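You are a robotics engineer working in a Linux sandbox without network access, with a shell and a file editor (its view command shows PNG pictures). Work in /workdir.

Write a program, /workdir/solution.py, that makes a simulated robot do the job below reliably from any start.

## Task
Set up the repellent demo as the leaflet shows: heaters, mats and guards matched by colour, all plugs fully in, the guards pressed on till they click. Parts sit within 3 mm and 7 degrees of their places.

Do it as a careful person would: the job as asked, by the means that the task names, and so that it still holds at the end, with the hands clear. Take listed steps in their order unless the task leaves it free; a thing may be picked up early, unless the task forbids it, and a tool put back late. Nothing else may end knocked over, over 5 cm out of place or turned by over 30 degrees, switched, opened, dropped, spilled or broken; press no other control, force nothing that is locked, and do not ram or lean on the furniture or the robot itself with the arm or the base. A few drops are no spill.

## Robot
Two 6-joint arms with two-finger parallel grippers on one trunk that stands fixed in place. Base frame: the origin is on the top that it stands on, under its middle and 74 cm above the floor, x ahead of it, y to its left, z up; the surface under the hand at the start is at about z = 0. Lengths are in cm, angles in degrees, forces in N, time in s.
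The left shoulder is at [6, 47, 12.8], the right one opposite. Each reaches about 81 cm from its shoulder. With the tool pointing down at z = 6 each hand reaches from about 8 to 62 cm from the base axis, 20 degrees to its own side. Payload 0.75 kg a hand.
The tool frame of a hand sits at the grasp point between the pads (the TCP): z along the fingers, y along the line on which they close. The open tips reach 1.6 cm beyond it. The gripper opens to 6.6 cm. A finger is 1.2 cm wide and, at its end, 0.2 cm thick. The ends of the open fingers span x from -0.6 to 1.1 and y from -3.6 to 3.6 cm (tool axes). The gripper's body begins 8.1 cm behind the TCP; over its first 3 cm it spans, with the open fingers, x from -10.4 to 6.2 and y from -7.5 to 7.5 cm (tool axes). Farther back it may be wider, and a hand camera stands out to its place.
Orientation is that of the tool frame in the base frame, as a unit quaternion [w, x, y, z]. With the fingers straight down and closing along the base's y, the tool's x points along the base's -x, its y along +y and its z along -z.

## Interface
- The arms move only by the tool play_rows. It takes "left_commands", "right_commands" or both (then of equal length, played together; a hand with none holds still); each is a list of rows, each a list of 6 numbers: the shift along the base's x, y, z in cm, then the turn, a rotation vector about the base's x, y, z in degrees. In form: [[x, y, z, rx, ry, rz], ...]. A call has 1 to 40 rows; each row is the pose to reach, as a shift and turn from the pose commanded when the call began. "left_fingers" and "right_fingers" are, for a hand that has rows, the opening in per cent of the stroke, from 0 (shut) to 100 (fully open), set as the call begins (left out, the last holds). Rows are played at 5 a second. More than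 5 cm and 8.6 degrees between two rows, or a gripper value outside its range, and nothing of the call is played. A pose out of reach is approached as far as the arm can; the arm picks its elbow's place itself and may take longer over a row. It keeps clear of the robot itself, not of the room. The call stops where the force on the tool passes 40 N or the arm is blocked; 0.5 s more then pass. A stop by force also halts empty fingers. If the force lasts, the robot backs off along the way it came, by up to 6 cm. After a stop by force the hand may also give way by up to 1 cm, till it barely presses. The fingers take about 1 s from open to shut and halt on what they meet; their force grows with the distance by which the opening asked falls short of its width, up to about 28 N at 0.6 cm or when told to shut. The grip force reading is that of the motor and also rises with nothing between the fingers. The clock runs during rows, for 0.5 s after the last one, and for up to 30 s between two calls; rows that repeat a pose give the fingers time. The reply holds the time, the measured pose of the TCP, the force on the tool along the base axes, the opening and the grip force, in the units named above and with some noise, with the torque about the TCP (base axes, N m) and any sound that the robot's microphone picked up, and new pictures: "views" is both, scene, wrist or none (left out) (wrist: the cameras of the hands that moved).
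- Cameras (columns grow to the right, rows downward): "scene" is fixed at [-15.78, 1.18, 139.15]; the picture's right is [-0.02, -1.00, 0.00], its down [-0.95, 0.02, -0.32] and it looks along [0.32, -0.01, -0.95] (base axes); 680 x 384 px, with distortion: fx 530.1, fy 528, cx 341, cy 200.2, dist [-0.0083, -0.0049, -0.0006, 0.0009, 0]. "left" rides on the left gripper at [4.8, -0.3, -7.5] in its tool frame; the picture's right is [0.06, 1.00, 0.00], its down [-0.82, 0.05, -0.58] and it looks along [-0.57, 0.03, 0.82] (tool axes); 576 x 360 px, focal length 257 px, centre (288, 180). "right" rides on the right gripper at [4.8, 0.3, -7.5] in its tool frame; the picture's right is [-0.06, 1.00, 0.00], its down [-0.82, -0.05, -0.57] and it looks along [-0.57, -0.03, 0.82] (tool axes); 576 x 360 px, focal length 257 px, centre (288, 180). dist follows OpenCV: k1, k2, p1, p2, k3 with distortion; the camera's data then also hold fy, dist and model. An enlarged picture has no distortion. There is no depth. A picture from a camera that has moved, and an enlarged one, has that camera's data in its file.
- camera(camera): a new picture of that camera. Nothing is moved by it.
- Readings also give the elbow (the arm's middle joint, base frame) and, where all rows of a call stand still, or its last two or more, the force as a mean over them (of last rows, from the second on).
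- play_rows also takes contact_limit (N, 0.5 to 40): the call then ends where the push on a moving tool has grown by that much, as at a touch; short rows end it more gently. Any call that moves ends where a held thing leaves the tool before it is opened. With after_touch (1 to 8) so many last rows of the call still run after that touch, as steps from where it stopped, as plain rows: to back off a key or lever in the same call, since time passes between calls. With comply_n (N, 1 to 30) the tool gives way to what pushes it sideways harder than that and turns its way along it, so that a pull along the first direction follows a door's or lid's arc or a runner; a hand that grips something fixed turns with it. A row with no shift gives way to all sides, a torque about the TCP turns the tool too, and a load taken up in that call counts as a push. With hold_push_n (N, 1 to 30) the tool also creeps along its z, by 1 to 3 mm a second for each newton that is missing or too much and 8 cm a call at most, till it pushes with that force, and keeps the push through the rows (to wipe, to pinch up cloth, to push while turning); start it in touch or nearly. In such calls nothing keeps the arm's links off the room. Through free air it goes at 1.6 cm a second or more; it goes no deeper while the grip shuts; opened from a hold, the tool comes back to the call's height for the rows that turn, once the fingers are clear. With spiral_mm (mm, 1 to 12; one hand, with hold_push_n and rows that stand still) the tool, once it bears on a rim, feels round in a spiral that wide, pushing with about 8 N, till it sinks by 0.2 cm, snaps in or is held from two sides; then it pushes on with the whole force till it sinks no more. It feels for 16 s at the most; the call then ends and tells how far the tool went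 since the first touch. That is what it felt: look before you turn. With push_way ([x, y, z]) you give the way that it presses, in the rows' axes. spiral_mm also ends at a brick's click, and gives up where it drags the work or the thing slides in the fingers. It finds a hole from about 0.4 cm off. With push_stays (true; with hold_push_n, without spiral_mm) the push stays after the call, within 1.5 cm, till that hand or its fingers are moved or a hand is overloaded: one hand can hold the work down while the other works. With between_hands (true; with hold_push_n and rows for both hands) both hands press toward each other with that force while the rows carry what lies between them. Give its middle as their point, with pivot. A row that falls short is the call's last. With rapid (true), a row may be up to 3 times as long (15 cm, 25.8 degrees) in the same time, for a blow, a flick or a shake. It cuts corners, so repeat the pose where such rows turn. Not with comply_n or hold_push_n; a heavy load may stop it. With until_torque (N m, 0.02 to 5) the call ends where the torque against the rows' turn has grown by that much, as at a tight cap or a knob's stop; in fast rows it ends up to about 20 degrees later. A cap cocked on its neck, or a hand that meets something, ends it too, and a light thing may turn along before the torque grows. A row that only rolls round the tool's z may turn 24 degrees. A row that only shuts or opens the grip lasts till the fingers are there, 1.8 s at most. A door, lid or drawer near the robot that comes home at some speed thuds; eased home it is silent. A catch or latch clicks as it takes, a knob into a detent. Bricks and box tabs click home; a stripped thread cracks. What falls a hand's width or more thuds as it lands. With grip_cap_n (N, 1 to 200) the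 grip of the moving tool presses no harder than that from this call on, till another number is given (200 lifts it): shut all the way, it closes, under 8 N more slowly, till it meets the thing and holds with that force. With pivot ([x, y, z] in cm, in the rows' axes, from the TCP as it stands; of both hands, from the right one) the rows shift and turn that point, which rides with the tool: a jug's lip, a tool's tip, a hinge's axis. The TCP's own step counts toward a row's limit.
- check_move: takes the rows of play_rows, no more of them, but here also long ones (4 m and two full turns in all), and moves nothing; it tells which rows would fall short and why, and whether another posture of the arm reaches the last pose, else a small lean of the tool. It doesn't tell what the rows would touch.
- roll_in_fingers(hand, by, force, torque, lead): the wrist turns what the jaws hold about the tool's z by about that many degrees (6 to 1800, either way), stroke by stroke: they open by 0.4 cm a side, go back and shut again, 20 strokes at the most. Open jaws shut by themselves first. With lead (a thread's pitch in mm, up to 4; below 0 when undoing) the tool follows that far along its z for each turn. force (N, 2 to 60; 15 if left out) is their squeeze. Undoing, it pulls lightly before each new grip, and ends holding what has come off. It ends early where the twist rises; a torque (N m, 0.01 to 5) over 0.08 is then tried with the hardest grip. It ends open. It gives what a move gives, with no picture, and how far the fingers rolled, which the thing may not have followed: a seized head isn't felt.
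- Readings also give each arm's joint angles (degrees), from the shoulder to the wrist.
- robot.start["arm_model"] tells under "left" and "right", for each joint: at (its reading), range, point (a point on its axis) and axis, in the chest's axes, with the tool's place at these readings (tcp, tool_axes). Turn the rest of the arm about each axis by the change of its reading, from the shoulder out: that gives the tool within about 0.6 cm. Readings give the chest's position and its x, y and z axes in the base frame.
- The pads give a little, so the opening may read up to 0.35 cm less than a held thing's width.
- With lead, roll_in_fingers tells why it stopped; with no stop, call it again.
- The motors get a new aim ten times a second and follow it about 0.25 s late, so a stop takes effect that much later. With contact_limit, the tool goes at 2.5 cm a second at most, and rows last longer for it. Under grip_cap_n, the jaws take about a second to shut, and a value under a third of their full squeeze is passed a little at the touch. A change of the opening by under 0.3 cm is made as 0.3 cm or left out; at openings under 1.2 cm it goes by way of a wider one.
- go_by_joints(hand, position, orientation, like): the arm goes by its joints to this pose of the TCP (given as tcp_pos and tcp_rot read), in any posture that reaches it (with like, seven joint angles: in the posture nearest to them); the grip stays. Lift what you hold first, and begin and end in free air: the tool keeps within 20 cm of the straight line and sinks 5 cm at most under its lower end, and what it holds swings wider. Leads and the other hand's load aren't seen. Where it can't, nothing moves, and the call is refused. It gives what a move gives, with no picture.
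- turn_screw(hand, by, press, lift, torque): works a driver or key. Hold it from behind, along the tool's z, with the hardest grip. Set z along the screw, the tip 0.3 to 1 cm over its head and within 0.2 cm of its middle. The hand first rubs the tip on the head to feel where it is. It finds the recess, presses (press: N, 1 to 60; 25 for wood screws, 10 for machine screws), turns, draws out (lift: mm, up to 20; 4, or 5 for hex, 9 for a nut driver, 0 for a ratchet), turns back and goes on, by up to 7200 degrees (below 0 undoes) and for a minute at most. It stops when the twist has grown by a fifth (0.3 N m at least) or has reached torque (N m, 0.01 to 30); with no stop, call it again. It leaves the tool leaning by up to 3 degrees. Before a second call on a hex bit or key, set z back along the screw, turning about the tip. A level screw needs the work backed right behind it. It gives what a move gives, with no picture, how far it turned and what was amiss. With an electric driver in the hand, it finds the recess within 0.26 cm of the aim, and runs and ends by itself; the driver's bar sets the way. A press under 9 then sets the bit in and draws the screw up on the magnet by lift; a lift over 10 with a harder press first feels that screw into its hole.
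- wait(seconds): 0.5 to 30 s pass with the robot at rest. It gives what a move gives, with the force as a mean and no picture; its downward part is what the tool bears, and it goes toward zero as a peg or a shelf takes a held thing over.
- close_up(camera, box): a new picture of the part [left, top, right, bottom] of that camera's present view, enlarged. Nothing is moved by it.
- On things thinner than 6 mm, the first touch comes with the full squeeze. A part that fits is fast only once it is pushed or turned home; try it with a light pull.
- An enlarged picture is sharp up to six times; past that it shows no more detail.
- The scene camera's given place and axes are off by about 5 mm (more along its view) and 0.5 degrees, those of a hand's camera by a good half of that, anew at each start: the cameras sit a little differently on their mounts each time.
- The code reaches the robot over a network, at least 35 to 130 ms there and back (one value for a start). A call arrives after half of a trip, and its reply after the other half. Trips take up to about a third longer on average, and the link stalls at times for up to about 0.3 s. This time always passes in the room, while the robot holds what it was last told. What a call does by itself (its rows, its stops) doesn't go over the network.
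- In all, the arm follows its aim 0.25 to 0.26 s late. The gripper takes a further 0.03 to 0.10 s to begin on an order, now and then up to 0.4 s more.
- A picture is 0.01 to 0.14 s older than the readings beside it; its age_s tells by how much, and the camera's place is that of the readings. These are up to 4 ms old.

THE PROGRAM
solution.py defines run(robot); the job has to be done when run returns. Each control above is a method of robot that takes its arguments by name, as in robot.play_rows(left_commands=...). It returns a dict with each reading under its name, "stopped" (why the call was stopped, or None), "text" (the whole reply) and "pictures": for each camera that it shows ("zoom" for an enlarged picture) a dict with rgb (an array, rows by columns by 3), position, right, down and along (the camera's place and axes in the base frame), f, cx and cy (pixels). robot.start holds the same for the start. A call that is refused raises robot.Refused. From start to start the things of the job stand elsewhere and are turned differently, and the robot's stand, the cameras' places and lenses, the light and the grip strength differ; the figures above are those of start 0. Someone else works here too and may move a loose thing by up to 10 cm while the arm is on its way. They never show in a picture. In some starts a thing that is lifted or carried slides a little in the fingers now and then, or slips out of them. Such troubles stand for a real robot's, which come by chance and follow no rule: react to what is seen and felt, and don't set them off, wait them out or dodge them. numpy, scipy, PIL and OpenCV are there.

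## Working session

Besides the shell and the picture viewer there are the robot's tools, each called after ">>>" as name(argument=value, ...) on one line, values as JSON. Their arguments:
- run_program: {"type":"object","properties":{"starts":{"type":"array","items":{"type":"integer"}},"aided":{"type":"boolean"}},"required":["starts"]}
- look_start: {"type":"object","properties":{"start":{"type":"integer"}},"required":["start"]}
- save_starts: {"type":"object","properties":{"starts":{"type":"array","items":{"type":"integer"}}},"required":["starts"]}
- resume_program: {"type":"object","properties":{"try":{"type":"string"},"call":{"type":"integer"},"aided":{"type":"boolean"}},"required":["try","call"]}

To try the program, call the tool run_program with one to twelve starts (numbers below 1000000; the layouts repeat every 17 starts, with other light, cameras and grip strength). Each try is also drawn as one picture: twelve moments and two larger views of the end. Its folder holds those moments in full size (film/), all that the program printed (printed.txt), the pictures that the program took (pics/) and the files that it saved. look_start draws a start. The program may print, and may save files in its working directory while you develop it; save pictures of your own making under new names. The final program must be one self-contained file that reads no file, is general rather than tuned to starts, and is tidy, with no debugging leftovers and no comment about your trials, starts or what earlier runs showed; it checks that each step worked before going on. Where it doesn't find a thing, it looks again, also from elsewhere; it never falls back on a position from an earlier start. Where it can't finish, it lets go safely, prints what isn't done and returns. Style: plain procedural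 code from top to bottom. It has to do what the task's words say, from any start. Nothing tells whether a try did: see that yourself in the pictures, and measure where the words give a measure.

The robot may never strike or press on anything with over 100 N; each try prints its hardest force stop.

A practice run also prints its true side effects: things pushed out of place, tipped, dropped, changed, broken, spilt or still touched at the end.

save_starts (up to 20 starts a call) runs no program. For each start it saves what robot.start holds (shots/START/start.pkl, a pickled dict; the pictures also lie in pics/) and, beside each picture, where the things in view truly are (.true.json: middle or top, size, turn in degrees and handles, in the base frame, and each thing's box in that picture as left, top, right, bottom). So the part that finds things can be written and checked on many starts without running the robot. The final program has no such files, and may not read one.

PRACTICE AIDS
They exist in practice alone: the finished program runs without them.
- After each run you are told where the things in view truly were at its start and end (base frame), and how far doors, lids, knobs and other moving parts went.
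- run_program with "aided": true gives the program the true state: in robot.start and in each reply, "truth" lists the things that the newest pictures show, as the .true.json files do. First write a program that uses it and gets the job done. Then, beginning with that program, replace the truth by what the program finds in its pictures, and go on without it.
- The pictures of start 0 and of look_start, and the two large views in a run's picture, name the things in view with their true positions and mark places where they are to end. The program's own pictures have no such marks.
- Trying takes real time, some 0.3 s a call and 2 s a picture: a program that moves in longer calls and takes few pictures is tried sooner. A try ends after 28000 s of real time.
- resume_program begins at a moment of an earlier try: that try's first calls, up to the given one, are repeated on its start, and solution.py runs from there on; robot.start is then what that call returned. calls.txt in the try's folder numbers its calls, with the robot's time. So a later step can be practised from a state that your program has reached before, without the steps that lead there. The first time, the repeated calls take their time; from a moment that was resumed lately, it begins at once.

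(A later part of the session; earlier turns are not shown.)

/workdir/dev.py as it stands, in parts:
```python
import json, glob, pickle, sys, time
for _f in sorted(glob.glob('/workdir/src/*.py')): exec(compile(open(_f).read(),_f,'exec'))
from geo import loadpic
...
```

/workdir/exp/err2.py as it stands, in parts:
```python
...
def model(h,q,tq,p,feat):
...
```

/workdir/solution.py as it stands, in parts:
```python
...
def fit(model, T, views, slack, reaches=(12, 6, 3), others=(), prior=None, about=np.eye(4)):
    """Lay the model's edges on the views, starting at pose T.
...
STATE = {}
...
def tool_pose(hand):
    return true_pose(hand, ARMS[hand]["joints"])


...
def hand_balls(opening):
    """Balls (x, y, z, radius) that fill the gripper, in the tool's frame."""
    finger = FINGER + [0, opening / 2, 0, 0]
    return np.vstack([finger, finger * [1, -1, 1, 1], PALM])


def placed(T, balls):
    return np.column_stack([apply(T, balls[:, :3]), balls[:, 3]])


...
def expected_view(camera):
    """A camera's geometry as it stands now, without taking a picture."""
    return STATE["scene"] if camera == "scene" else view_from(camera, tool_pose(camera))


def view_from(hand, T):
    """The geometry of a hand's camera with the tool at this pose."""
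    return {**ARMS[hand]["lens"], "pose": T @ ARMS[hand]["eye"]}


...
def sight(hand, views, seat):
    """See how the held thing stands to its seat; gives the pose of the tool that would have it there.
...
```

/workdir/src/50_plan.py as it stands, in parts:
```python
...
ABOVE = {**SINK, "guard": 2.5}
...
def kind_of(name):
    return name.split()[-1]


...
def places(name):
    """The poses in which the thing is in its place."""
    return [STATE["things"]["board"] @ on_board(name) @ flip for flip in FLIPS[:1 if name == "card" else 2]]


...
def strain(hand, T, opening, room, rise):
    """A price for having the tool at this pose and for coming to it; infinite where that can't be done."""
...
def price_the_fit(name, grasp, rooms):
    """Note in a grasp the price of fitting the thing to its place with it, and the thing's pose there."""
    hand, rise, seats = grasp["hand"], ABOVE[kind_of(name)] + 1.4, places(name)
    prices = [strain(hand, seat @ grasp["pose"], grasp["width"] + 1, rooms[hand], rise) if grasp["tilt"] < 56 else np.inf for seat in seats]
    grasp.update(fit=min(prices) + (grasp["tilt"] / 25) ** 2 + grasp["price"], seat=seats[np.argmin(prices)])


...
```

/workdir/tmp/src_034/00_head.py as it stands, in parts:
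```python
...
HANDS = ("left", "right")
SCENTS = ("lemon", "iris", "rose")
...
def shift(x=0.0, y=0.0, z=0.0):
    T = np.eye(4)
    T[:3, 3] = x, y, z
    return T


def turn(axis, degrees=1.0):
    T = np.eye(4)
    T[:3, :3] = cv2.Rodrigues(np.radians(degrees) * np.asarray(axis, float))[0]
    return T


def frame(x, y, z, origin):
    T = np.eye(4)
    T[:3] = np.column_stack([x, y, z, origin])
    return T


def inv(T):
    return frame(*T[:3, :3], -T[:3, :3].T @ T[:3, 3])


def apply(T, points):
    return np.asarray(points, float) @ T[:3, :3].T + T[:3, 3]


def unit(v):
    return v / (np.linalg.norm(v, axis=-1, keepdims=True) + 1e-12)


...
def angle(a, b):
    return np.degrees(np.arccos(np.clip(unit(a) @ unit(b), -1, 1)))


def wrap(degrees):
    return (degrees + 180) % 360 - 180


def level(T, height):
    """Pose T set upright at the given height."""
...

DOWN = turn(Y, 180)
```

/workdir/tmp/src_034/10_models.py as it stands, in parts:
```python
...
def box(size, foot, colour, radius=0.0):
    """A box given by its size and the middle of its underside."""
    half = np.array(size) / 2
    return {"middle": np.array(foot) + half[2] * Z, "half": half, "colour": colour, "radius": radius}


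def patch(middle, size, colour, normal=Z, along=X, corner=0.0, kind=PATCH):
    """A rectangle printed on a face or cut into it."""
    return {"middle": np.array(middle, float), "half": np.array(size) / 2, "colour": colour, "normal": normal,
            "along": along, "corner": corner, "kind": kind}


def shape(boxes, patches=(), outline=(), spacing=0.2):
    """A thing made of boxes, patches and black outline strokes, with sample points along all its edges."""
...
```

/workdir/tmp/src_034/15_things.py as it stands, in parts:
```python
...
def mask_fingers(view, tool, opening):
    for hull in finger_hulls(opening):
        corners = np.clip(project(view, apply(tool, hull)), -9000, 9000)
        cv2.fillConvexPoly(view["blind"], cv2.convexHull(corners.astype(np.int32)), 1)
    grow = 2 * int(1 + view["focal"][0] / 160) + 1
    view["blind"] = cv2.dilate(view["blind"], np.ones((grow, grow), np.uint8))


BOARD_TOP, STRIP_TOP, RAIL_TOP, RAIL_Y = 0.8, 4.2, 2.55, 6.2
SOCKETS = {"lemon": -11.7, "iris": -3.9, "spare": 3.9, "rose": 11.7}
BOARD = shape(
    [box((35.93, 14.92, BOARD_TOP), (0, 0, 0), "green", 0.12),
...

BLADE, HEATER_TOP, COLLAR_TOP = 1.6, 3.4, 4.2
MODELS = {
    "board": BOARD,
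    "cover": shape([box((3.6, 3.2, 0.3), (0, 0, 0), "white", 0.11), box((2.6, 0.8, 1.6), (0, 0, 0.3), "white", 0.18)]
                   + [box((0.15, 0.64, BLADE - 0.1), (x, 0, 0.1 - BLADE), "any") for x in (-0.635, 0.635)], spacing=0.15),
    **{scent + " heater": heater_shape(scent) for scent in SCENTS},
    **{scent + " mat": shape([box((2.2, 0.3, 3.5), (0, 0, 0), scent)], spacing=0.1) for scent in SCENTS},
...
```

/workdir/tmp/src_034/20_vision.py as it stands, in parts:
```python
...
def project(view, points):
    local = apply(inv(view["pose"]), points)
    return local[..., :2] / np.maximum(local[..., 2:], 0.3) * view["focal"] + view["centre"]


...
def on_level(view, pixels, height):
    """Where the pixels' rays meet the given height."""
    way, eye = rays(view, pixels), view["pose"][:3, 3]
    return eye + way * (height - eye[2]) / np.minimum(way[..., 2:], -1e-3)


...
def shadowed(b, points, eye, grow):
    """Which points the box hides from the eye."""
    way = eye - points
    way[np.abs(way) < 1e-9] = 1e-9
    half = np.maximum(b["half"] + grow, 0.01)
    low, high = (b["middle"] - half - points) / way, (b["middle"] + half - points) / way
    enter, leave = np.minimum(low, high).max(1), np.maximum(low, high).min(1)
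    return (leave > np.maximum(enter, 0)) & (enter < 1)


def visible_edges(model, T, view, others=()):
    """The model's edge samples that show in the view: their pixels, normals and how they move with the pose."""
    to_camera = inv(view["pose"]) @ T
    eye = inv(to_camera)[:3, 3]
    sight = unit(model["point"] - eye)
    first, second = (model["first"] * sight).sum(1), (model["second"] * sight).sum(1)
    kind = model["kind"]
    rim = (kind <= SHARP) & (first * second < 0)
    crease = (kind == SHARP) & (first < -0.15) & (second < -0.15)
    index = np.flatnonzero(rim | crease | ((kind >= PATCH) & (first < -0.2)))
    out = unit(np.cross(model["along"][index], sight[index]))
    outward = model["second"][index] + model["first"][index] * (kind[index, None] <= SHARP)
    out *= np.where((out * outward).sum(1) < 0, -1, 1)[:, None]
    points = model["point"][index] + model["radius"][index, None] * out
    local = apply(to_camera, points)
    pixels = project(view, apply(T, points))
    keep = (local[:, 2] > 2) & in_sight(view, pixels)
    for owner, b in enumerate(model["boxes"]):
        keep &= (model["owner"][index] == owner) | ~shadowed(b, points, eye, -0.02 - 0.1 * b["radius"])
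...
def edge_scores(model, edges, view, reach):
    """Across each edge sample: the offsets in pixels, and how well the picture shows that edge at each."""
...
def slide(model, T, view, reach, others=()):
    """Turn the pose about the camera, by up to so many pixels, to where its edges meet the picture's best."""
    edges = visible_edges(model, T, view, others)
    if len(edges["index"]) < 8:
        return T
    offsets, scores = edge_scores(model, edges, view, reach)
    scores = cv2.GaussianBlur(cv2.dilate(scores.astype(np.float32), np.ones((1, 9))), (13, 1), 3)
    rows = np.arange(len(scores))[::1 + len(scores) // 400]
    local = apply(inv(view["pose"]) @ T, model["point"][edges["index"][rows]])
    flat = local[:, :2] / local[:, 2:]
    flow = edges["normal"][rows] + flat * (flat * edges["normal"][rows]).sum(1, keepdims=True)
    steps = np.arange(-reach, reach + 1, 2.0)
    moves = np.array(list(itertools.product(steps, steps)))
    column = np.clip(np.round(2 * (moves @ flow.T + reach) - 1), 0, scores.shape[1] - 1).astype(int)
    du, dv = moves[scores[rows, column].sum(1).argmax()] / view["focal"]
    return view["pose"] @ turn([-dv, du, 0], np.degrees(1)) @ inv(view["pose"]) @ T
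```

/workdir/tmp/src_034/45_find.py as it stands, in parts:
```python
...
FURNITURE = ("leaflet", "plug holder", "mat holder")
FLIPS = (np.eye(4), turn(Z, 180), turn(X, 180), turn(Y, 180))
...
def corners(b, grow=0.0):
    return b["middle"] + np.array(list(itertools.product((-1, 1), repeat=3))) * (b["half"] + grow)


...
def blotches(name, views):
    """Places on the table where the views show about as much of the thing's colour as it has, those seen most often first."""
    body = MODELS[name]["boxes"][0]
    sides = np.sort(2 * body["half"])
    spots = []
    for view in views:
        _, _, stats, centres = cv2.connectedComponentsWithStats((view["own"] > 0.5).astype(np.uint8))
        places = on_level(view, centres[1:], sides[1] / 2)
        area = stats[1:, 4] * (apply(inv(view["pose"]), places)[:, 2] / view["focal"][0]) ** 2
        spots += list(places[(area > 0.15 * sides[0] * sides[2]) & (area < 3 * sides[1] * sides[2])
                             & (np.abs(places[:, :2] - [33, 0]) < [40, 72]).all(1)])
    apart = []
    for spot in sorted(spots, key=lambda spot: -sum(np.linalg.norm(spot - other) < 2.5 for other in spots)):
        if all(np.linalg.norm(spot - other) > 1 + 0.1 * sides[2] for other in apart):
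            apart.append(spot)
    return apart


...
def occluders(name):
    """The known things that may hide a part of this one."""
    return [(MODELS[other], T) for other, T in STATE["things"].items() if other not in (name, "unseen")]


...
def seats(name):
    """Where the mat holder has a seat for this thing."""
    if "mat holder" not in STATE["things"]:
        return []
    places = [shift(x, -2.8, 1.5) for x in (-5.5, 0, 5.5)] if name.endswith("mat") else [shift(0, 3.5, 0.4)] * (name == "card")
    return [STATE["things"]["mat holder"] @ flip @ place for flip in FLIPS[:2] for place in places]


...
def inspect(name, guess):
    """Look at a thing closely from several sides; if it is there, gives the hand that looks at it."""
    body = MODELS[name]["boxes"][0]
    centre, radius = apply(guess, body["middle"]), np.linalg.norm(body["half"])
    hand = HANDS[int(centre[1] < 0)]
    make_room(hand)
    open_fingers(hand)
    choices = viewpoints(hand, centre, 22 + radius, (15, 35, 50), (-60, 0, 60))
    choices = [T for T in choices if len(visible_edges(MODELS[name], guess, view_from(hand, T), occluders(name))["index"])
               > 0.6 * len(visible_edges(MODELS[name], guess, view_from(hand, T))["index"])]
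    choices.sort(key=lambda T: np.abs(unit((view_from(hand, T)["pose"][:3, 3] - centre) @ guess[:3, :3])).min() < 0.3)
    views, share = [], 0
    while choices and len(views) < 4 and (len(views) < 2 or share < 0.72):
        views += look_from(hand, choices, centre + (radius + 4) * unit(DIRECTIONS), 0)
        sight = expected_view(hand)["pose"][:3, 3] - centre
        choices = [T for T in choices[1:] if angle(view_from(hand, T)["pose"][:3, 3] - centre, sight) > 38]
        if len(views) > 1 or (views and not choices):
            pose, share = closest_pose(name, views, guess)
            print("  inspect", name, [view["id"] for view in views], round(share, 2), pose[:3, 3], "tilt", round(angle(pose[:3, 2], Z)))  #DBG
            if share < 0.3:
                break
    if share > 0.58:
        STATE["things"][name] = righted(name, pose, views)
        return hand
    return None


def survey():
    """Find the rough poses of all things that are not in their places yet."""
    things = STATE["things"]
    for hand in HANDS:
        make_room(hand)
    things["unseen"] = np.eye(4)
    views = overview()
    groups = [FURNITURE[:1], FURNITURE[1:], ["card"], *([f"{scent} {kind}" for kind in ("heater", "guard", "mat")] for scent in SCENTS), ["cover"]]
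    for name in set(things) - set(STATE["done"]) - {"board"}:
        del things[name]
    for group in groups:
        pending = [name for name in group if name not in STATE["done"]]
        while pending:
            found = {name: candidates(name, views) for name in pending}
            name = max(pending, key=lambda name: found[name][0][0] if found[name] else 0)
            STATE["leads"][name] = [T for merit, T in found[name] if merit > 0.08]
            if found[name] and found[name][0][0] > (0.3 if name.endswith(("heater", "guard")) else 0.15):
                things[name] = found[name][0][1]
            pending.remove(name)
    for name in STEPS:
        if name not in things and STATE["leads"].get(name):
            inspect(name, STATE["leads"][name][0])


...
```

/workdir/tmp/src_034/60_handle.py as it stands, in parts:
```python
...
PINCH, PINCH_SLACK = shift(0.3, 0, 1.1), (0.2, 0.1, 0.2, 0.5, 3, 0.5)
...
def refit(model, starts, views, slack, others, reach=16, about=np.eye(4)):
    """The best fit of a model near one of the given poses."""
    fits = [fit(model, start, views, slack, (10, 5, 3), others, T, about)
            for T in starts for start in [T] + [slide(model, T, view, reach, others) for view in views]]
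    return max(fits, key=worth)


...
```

```bash
cd /workdir && python3 - <<'EOF'
import re
def ed(p,*pairs):
    s=open(p).read()
    for a,b in pairs:
        assert s.count(a)==1,(p,a,s.count(a))
        s=s.replace(a,b)
    open(p,'w').write(s)
ed('src/00_head.py',('''

def wrap(degrees):
    return (degrees + 180) % 360 - 180
''',''),('''

DOWN = turn(Y, 180)
''',''))
ed('src/10_models.py') 
ed('src/15_things.py',('''        corners = np.clip(project(view, apply(tool, hull)), -9000, 9000)
        cv2.fillConvexPoly(view["blind"], cv2.convexHull(corners.astype(np.int32)), 1)''','''        pixels = np.clip(project(view, apply(tool, hull)), -9000, 9000)
        cv2.fillConvexPoly(view["blind"], cv2.convexHull(pixels.astype(np.int32)), 1)'''))
ed('src/20_vision.py',('''    enter, leave = np.minimum(low, high).max(1), np.maximum(low, high).min(1)
    return (leave > np.maximum(enter, 0)) & (enter < 1)''','''    near, far = np.minimum(low, high).max(1), np.maximum(low, high).min(1)
    return (far > np.maximum(near, 0)) & (near < 1)'''),
('''    sight = unit(model["point"] - eye)
    first, second = (model["first"] * sight).sum(1), (model["second"] * sight).sum(1)''','''    ray = unit(model["point"] - eye)
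    first, second = (model["first"] * ray).sum(1), (model["second"] * ray).sum(1)'''),
('''model["along"][index], sight[index]))''','''model["along"][index], ray[index]))'''),
('''    offsets, scores = edge_scores(model, edges, view, reach)
    scores = cv2.Gauss''','''    _, scores = edge_scores(model, edges, view, reach)
    scores = cv2.Gauss'''))
ed('src/45_find.py',('''        places = on_level(view, centres[1:], sides[1] / 2)
        area = stats[1:, 4] * (apply(inv(view["pose"]), places)[:, 2] / view["focal"][0]) ** 2
        spots += list(places[(area > 0.15 * sides[0] * sides[2]) & (area < 3 * sides[1] * sides[2])
                             & (np.abs(places[:, :2] - [33, 0]) < [40, 72]).all(1)])''','''        points = on_level(view, centres[1:], sides[1] / 2)
        area = stats[1:, 4] * (apply(inv(view["pose"]), points)[:, 2] / view["focal"][0]) ** 2
        spots += list(points[(area > 0.15 * sides[0] * sides[2]) & (area < 3 * sides[1] * sides[2])
                             & (np.abs(points[:, :2] - [33, 0]) < [40, 72]).all(1)])'''),
('''    places = [shift(x, -2.8, 1.5) for x in (-5.5, 0, 5.5)] if name.endswith("mat") else [shift(0, 3.5, 0.4)] * (name == "card")
    return [STATE["things"]["mat holder"] @ flip @ place for flip in FLIPS[:2] for place in places]''','''    slots = [shift(x, -2.8, 1.5) for x in (-5.5, 0, 5.5)] if name.endswith("mat") else [shift(0, 3.5, 0.4)] * (name == "card")
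    return [STATE["things"]["mat holder"] @ flip @ slot for flip in FLIPS[:2] for slot in slots]'''),
('''        sight = expected_view(hand)["pose"][:3, 3] - centre
        choices = [T for T in choices[1:] if angle(view_from(hand, T)["pose"][:3, 3] - centre, sight) > 38]''','''        side = expected_view(hand)["pose"][:3, 3] - centre
        choices = [T for T in choices[1:] if angle(view_from(hand, T)["pose"][:3, 3] - centre, side) > 38]'''))
ed('src/50_plan.py',('''    hand, rise, seats = grasp["hand"], ABOVE[kind_of(name)] + 1.4, places(name)
    prices = [strain(hand, seat @ grasp["pose"], grasp["width"] + 1, rooms[hand], rise) if grasp["tilt"] < 56 else np.inf for seat in seats]
    grasp.update(fit=min(prices) + (grasp["tilt"] / 25) ** 2 + grasp["price"], seat=seats[np.argmin(prices)])''','''    hand, rise, goals = grasp["hand"], ABOVE[kind_of(name)] + 1.4, places(name)
    prices = [strain(hand, T @ grasp["pose"], grasp["width"] + 1, rooms[hand], rise) if grasp["tilt"] < 56 else np.inf for T in goals]
    grasp.update(fit=min(prices) + (grasp["tilt"] / 25) ** 2 + grasp["price"], seat=goals[np.argmin(prices)])'''))
EOF
./build final; awk 'length>132 {print NR": "length": "$0}' solution.py; grep -n -B3 -A1 '^# -----' solution.py | head -90
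```

```text
1899 solution.py
137: 140:     return {"boxes": boxes, "patches": patches, "point": rows[:, :3], "along": rows[:, 3:6], "first": rows[:, 6:9], "second": rows[:, 9:12],
185: 133:     return shape([box((4.4, 5.2, HEATER_TOP), (0, 0, 0), colour, 0.38), box((2.97, 1.18, 0.77), (0, 0, HEATER_TOP), "any")] + blades,
830: 145:         balls += [placed(tool_pose(hand), np.array([[0, 3, -1.5, 3.5], [0, -3, -1.5, 3.5], [-2, 0, -11, 9], [0, 0, -19, 5]]))] * (hand != camera)
862: 133:     found = max((fit(fingers, T, [view], (0.3, 0.3, 0.3, 0.2, 0.2, 0.2), prior=np.eye(4)) for T in starts), key=lambda r: r["share"])
1072: 143:         beyond = np.abs(middle[:, :2] + middle[:, 2:] * (view["centre"] - size / 2) / view["focal"]) - middle[:, 2:] * size / 2 / view["focal"]
1303: 147:     groups = [FURNITURE[:1], FURNITURE[1:], ["card"], *([f"{scent} {kind}" for kind in ("heater", "guard", "mat")] for scent in SCENTS), ["cover"]]
1342: 142:     "cover": [(Y, 0.8, (0, 0, 1.25), 0.4, 0), (X, 2.6, (0, 0, 1.25), 0.4, 1), (X, 3.6, (0, 0, 0.15), 0.4, 4), (Y, 3.2, (0, 0, 0.15), 0.4, 4)],
1343: 138:     "heater": [(Y, 5.2, (0, 0, 2), 0.8, 0), (X, 4.4, (0, 0, 2), 0.8, 0.5), (Y, 5.2, (0, 0, 1.8), -0.6, 3), (X, 4.4, (0, 0, 1.8), -0.8, 3),
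1352: 133:     "cover": [(s * x, s * y, z) for x, y, z in ((0, 0.76, 0.65), (0.81, 0, 0.59), (0.95, 0, -0.3), (0, 0.8, -0.6)) for s in (-1, 1)],
1390: 138:     """The ways for a hand to hold a thing, each with the tool's pose in the thing's frame; the fingers open wider than it by the gape."""
1394: 147:         G = shift(*point) @ turn(axis, pitch) @ frame(np.cross(axis, ahead), axis, ahead, np.zeros(3)) @ turn(Z, roll) @ shift(-0.3, 0, past - 1.6)
1396: 142:         sweep = np.vstack([placed(G @ shift(z=-back), hand_balls(apart)) for back, apart in ((0, width + 0.3), (0, opening), (1.5, opening))])
1398: 147:             found += [{"hand": hand, "pose": G, "width": width, "opening": opening, "price": price, "tilt": angle(G[:3, 2], -Z)} for hand in HANDS]
1437: 134:     prices = [strain(hand, T @ grasp["pose"], grasp["width"] + 1, rooms[hand], rise) if grasp["tilt"] < 56 else np.inf for T in goals]
1576: 142:     feet = np.array([np.r_[axis, np.radians(np.cross(p, axis))] for p in points[points[:, 2] < points[:, 2].min() + 0.01] for axis in (X, Y)])
1638: 141:     found = refit(MODELS[name], [tool @ shift(y=aside) @ grip for aside in (-0.13, 0, 0.13)], views, PINCH_SLACK, occluders(name), 16, pinch)
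1640: 135:         slid = [tool @ PINCH @ turn(Y, degrees) @ shift(z=out) @ inv(pinch) for degrees in range(-24, 25, 8) for out in (-0.5, 0, 0.5)]
16-RANDOM = np.random.default_rng(0)
17-
18-
19:# ---------------------------------------------------------------- poses
20-
--
92-    return shift(T[0, 3], T[1, 3], height) @ turn(Z, heading(T[:3, 0]))
93-
94-
95:# ---------------------------------------------------------------- shapes of the things
96-
--
210-                for size, z, radius in (((20.5, 20.5, 2.5), 0, 1.2), ((14, 14, 17), 0, 5), ((22.6, 21.8, 25), -12.5, 8))],
211-             spacing=50)
212-
213:# ---------------------------------------------------------------- pictures
214-
--
412-    return view["pose"] @ turn([-dv, du, 0], np.degrees(1)) @ inv(view["pose"]) @ T
413-
414-
415:# ---------------------------------------------------------------- the arms' geometry
416-
--
511-    note(start)
512-
513-
514:# ---------------------------------------------------------------- keeping clear
515-
--
637-            return [ups[up], between, downs[down], end]
638-    return None
639-
640:# ---------------------------------------------------------------- moving
641-
--
787-    return play(hand, [forward(hand, aimed(hand) + share * give) for share in (0.5, 1)])
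788-
789-
790:# ---------------------------------------------------------------- looking
791-
--
1001-        views.append(look("scene", [(x + a, y + b, 0) for a in (-16, 16) for b in (-23, 23)], 2))
1002-    return views
1003-
1004:# ---------------------------------------------------------------- finding the things
1005-
--
1330-                return hand
1331-    raise Trouble(f"the {name} was not found")
1332-
1333:# ---------------------------------------------------------------- planning the grasps
1334-
--
1486-STEPS = ["cover", *(f"{scent} {kind}" for kind in ("heater", "mat", "guard") for scent in SCENTS), "card"]
1487-
1488-
1489:# ---------------------------------------------------------------- handling
1490-
--
1809-    STATE["things"][name] = seat
1810-    STATE["done"].append(name)
1811-
1812:# ---------------------------------------------------------------- the job
1813-
```

```bash
cd /workdir && python3 - <<'EOF'
import glob
def ed(p,*pairs):
    s=open(p).read()
    for a,b in pairs:
        assert s.count(a)==1,(p,a,s.count(a))
        s=s.replace(a,b)
    open(p,'w').write(s)
ed('src/10_models.py',('''    return {"boxes": boxes, "patches": patches, "point": rows[:, :3], "along": rows[:, 3:6], "first": rows[:, 6:9], "second": rows[:, 9:12],
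            "radius": rows[:, 12], "colour": rows[:, 13].astype(int), "kind": rows[:, 14].astype(int),
            "owner": rows[:, 15].astype(int)}''','''    return {"boxes": boxes, "patches": patches, "point": rows[:, :3], "along": rows[:, 3:6], "first": rows[:, 6:9],
            "second": rows[:, 9:12], "radius": rows[:, 12], "colour": rows[:, 13].astype(int),
            "kind": rows[:, 14].astype(int), "owner": rows[:, 15].astype(int)}'''))
ed('src/15_things.py',('''    return shape([box((4.4, 5.2, HEATER_TOP), (0, 0, 0), colour, 0.38), box((2.97, 1.18, 0.77), (0, 0, HEATER_TOP), "any")] + blades,
                 [patch((0, 0, HEATER_TOP + 0.77), (2.35, 0.4), "any")])''','''    body, collar = box((4.4, 5.2, HEATER_TOP), (0, 0, 0), colour, 0.38), box((2.97, 1.18, 0.77), (0, 0, HEATER_TOP), "any")
    return shape([body, collar, *blades], [patch((0, 0, HEATER_TOP + 0.77), (2.35, 0.4), "any")])'''),
('''BLADE, HEATER_TOP, COLLAR_TOP = 1.6, 3.4, 4.2
MODELS''','MODELS'),
('''BOARD_TOP, STRIP_TOP, RAIL_TOP, RAIL_Y = 0.8, 4.2, 2.55, 6.2
''','''BOARD_TOP, STRIP_TOP, RAIL_TOP, RAIL_Y = 0.8, 4.2, 2.55, 6.2
BLADE, HEATER_TOP, COLLAR_TOP = 1.6, 3.4, 4.2
'''))
ed('src/40_look.py',('''        balls += [placed(tool_pose(hand), np.array([[0, 3, -1.5, 3.5], [0, -3, -1.5, 3.5], [-2, 0, -11, 9], [0, 0, -19, 5]]))] * (hand != camera)
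''','''        if hand != camera:
            balls.append(placed(tool_pose(hand), np.array([[0, 3, -1.5, 3.5], [0, -3, -1.5, 3.5], [-2, 0, -11, 9], [0, 0, -19, 5]])))
'''),
('''    found = max((fit(fingers, T, [view], (0.3, 0.3, 0.3, 0.2, 0.2, 0.2), prior=np.eye(4)) for T in starts), key=lambda r: r["share"])
''','''    fits = [fit(fingers, T, [view], (0.3, 0.3, 0.3, 0.2, 0.2, 0.2), prior=np.eye(4)) for T in starts]
    found = max(fits, key=lambda r: r["share"])
'''))
ed('src/45_find.py',('''        beyond = np.abs(middle[:, :2] + middle[:, 2:] * (view["centre"] - size / 2) / view["focal"]) - middle[:, 2:] * size / 2 / view["focal"]
''','''        per_pixel = middle[:, 2:] / view["focal"]
        beyond = np.abs(middle[:, :2] + per_pixel * (view["centre"] - size / 2)) - per_pixel * size / 2
'''),
('''    groups = [FURNITURE[:1], FURNITURE[1:], ["card"], *([f"{scent} {kind}" for kind in ("heater", "guard", "mat")] for scent in SCENTS), ["cover"]]
''','''    sets = [[f"{scent} {kind}" for kind in ("heater", "guard", "mat")] for scent in SCENTS]
'''),
('''    for group in groups:
''','''    for group in (FURNITURE[:1], FURNITURE[1:], ["card"], *sets, ["cover"]):
'''))
ed('src/50_plan.py',('''    "cover": [(Y, 0.8, (0, 0, 1.25), 0.4, 0), (X, 2.6, (0, 0, 1.25), 0.4, 1), (X, 3.6, (0, 0, 0.15), 0.4, 4), (Y, 3.2, (0, 0, 0.15), 0.4, 4)],
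    "heater": [(Y, 5.2, (0, 0, 2), 0.8, 0), (X, 4.4, (0, 0, 2), 0.8, 0.5), (Y, 5.2, (0, 0, 1.8), -0.6, 3), (X, 4.4, (0, 0, 1.8), -0.8, 3),
''','''    "cover": [(Y, 0.8, (0, 0, 1.25), 0.4, 0), (X, 2.6, (0, 0, 1.25), 0.4, 1),
              (X, 3.6, (0, 0, 0.15), 0.4, 4), (Y, 3.2, (0, 0, 0.15), 0.4, 4)],
    "heater": [(Y, 5.2, (0, 0, 2), 0.8, 0), (X, 4.4, (0, 0, 2), 0.8, 0.5),
               (Y, 5.2, (0, 0, 1.8), -0.6, 3), (X, 4.4, (0, 0, 1.8), -0.8, 3),
'''),
('''    "cover": [(s * x, s * y, z) for x, y, z in ((0, 0.76, 0.65), (0.81, 0, 0.59), (0.95, 0, -0.3), (0, 0.8, -0.6)) for s in (-1, 1)],
''','''    "cover": [(s * x, s * y, z) for x, y, z in ((0, 0.76, 0.65), (0.81, 0, 0.59), (0.95, 0, -0.3), (0, 0.8, -0.6))
              for s in (-1, 1)],
'''),
('''    """The ways for a hand to hold a thing, each with the tool's pose in the thing's frame; the fingers open wider than it by the gape."""
''','''    """The ways for a hand to hold a thing, each with the tool's pose in the thing's frame.

    The fingers open wider than the thing by the gape, and the tool's pitch is varied by the step.
    """
'''),
('''        G = shift(*point) @ turn(axis, pitch) @ frame(np.cross(axis, ahead), axis, ahead, np.zeros(3)) @ turn(Z, roll) @ shift(-0.3, 0, past - 1.6)
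''','''        square = frame(np.cross(axis, ahead), axis, ahead, np.zeros(3))
        G = shift(*point) @ turn(axis, pitch) @ square @ turn(Z, roll) @ shift(-0.3, 0, past - 1.6)
'''),
('''        sweep = np.vstack([placed(G @ shift(z=-back), hand_balls(apart)) for back, apart in ((0, width + 0.3), (0, opening), (1.5, opening))])
''','''        sweep = np.vstack([placed(G @ shift(z=-back), hand_balls(apart))
                           for back, apart in ((0, width + 0.3), (0, opening), (1.5, opening))])
'''),
('''            found += [{"hand": hand, "pose": G, "width": width, "opening": opening, "price": price, "tilt": angle(G[:3, 2], -Z)} for hand in HANDS]
''','''            grasp = {"pose": G, "width": width, "opening": opening, "price": price, "tilt": angle(G[:3, 2], -Z)}
            found += [{**grasp, "hand": hand} for hand in HANDS]
'''),
('''if grasp["tilt"] < 56 else np.inf for T in goals]
''','''if grasp["tilt"] < 56 else np.inf
              for T in goals]
'''),
('''

STEPS = ["cover", *(f"{scent} {kind}" for kind in ("heater", "mat", "guard") for scent in SCENTS), "card"]
''',''))
ed('src/00_head.py',('''RANDOM =''','''STEPS = ["cover", *(f"{scent} {kind}" for kind in ("heater", "mat", "guard") for scent in SCENTS), "card"]
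RANDOM ='''))
ed('src/60_handle.py',('''    feet = np.array([np.r_[axis, np.radians(np.cross(p, axis))] for p in points[points[:, 2] < points[:, 2].min() + 0.01] for axis in (X, Y)])
''','''    lowest = points[points[:, 2] < points[:, 2].min() + 0.01]
    feet = np.array([np.r_[axis, np.radians(np.cross(p, axis))] for p in lowest for axis in (X, Y)])
'''),
('''    found = refit(MODELS[name], [tool @ shift(y=aside) @ grip for aside in (-0.13, 0, 0.13)], views, PINCH_SLACK, occluders(name), 16, pinch)
''','''    gripped = [tool @ shift(y=aside) @ grip for aside in (-0.13, 0, 0.13)]
    found = refit(MODELS[name], gripped, views, PINCH_SLACK, occluders(name), 16, pinch)
'''),
('''        slid = [tool @ PINCH @ turn(Y, degrees) @ shift(z=out) @ inv(pinch) for degrees in range(-24, 25, 8) for out in (-0.5, 0, 0.5)]
''','''        slid = [tool @ PINCH @ turn(Y, degrees) @ shift(z=out) @ inv(pinch)
                for degrees in range(-24, 25, 8) for out in (-0.5, 0, 0.5)]
'''))
fs=sorted(glob.glob('src/*.py'))
for i,p in enumerate(fs):
    s=open(p).read().strip('\n')+'\n'
    open(p,'w').write(('\n\n' if i else '')+s)
EOF
./build final; awk 'length>133 {print NR": "length": "$0}' solution.py; grep -n -B3 '^# -----' solution.py | head -50; sed -n 1,20p solution.py; grep -c DBG solution.py; grep -n "print(" solution.py
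```

```text
1918 solution.py
17-RANDOM = np.random.default_rng(0)
18-
19-
20:# ---------------------------------------------------------------- poses
--
93-    return shift(T[0, 3], T[1, 3], height) @ turn(Z, heading(T[:3, 0]))
94-
95-
96:# ---------------------------------------------------------------- shapes of the things
--
212-             spacing=50)
213-
214-
215:# ---------------------------------------------------------------- pictures
--
414-    return view["pose"] @ turn([-dv, du, 0], np.degrees(1)) @ inv(view["pose"]) @ T
415-
416-
417:# ---------------------------------------------------------------- the arms' geometry
--
513-    note(start)
514-
515-
516:# ---------------------------------------------------------------- keeping clear
--
640-    return None
641-
642-
643:# ---------------------------------------------------------------- moving
--
790-    return play(hand, [forward(hand, aimed(hand) + share * give) for share in (0.5, 1)])
791-
792-
793:# ---------------------------------------------------------------- looking
--
1007-    return views
1008-
1009-
1010:# ---------------------------------------------------------------- finding the things
--
1338-    raise Trouble(f"the {name} was not found")
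1339-
1340-
1341:# ---------------------------------------------------------------- planning the grasps
--
1501-    return min(moves, key=lambda move: move[0])[1:]
1502-
1503-
1504:# ---------------------------------------------------------------- handling
--
"""Set up the repellent demo: socket cover, heaters, mats, guards and scent card, in the leaflet's order.

Lengths are in cm, angles in degrees, and a pose is a 4 x 4 matrix in the base frame.
"""
import itertools

import cv2
import numpy as np
from scipy.optimize import least_squares
from scipy.spatial import ConvexHull
from scipy.spatial.transform import Rotation

X, Y, Z = np.eye(3)
HANDS = ("left", "right")
SCENTS = ("lemon", "iris", "rose")
STEPS = ["cover", *(f"{scent} {kind}" for kind in ("heater", "mat", "guard") for scent in SCENTS), "card"]
RANDOM = np.random.default_rng(0)


# ---------------------------------------------------------------- poses
0
1877:            print(f"Trouble: {trouble}.")
1918:    print("Not in place: " + ", ".join(missing) + "." if missing else "The demo is set up.")
```

```bash
cd /workdir && ./build exp/none.py
```

```text
1968 solution.py
```

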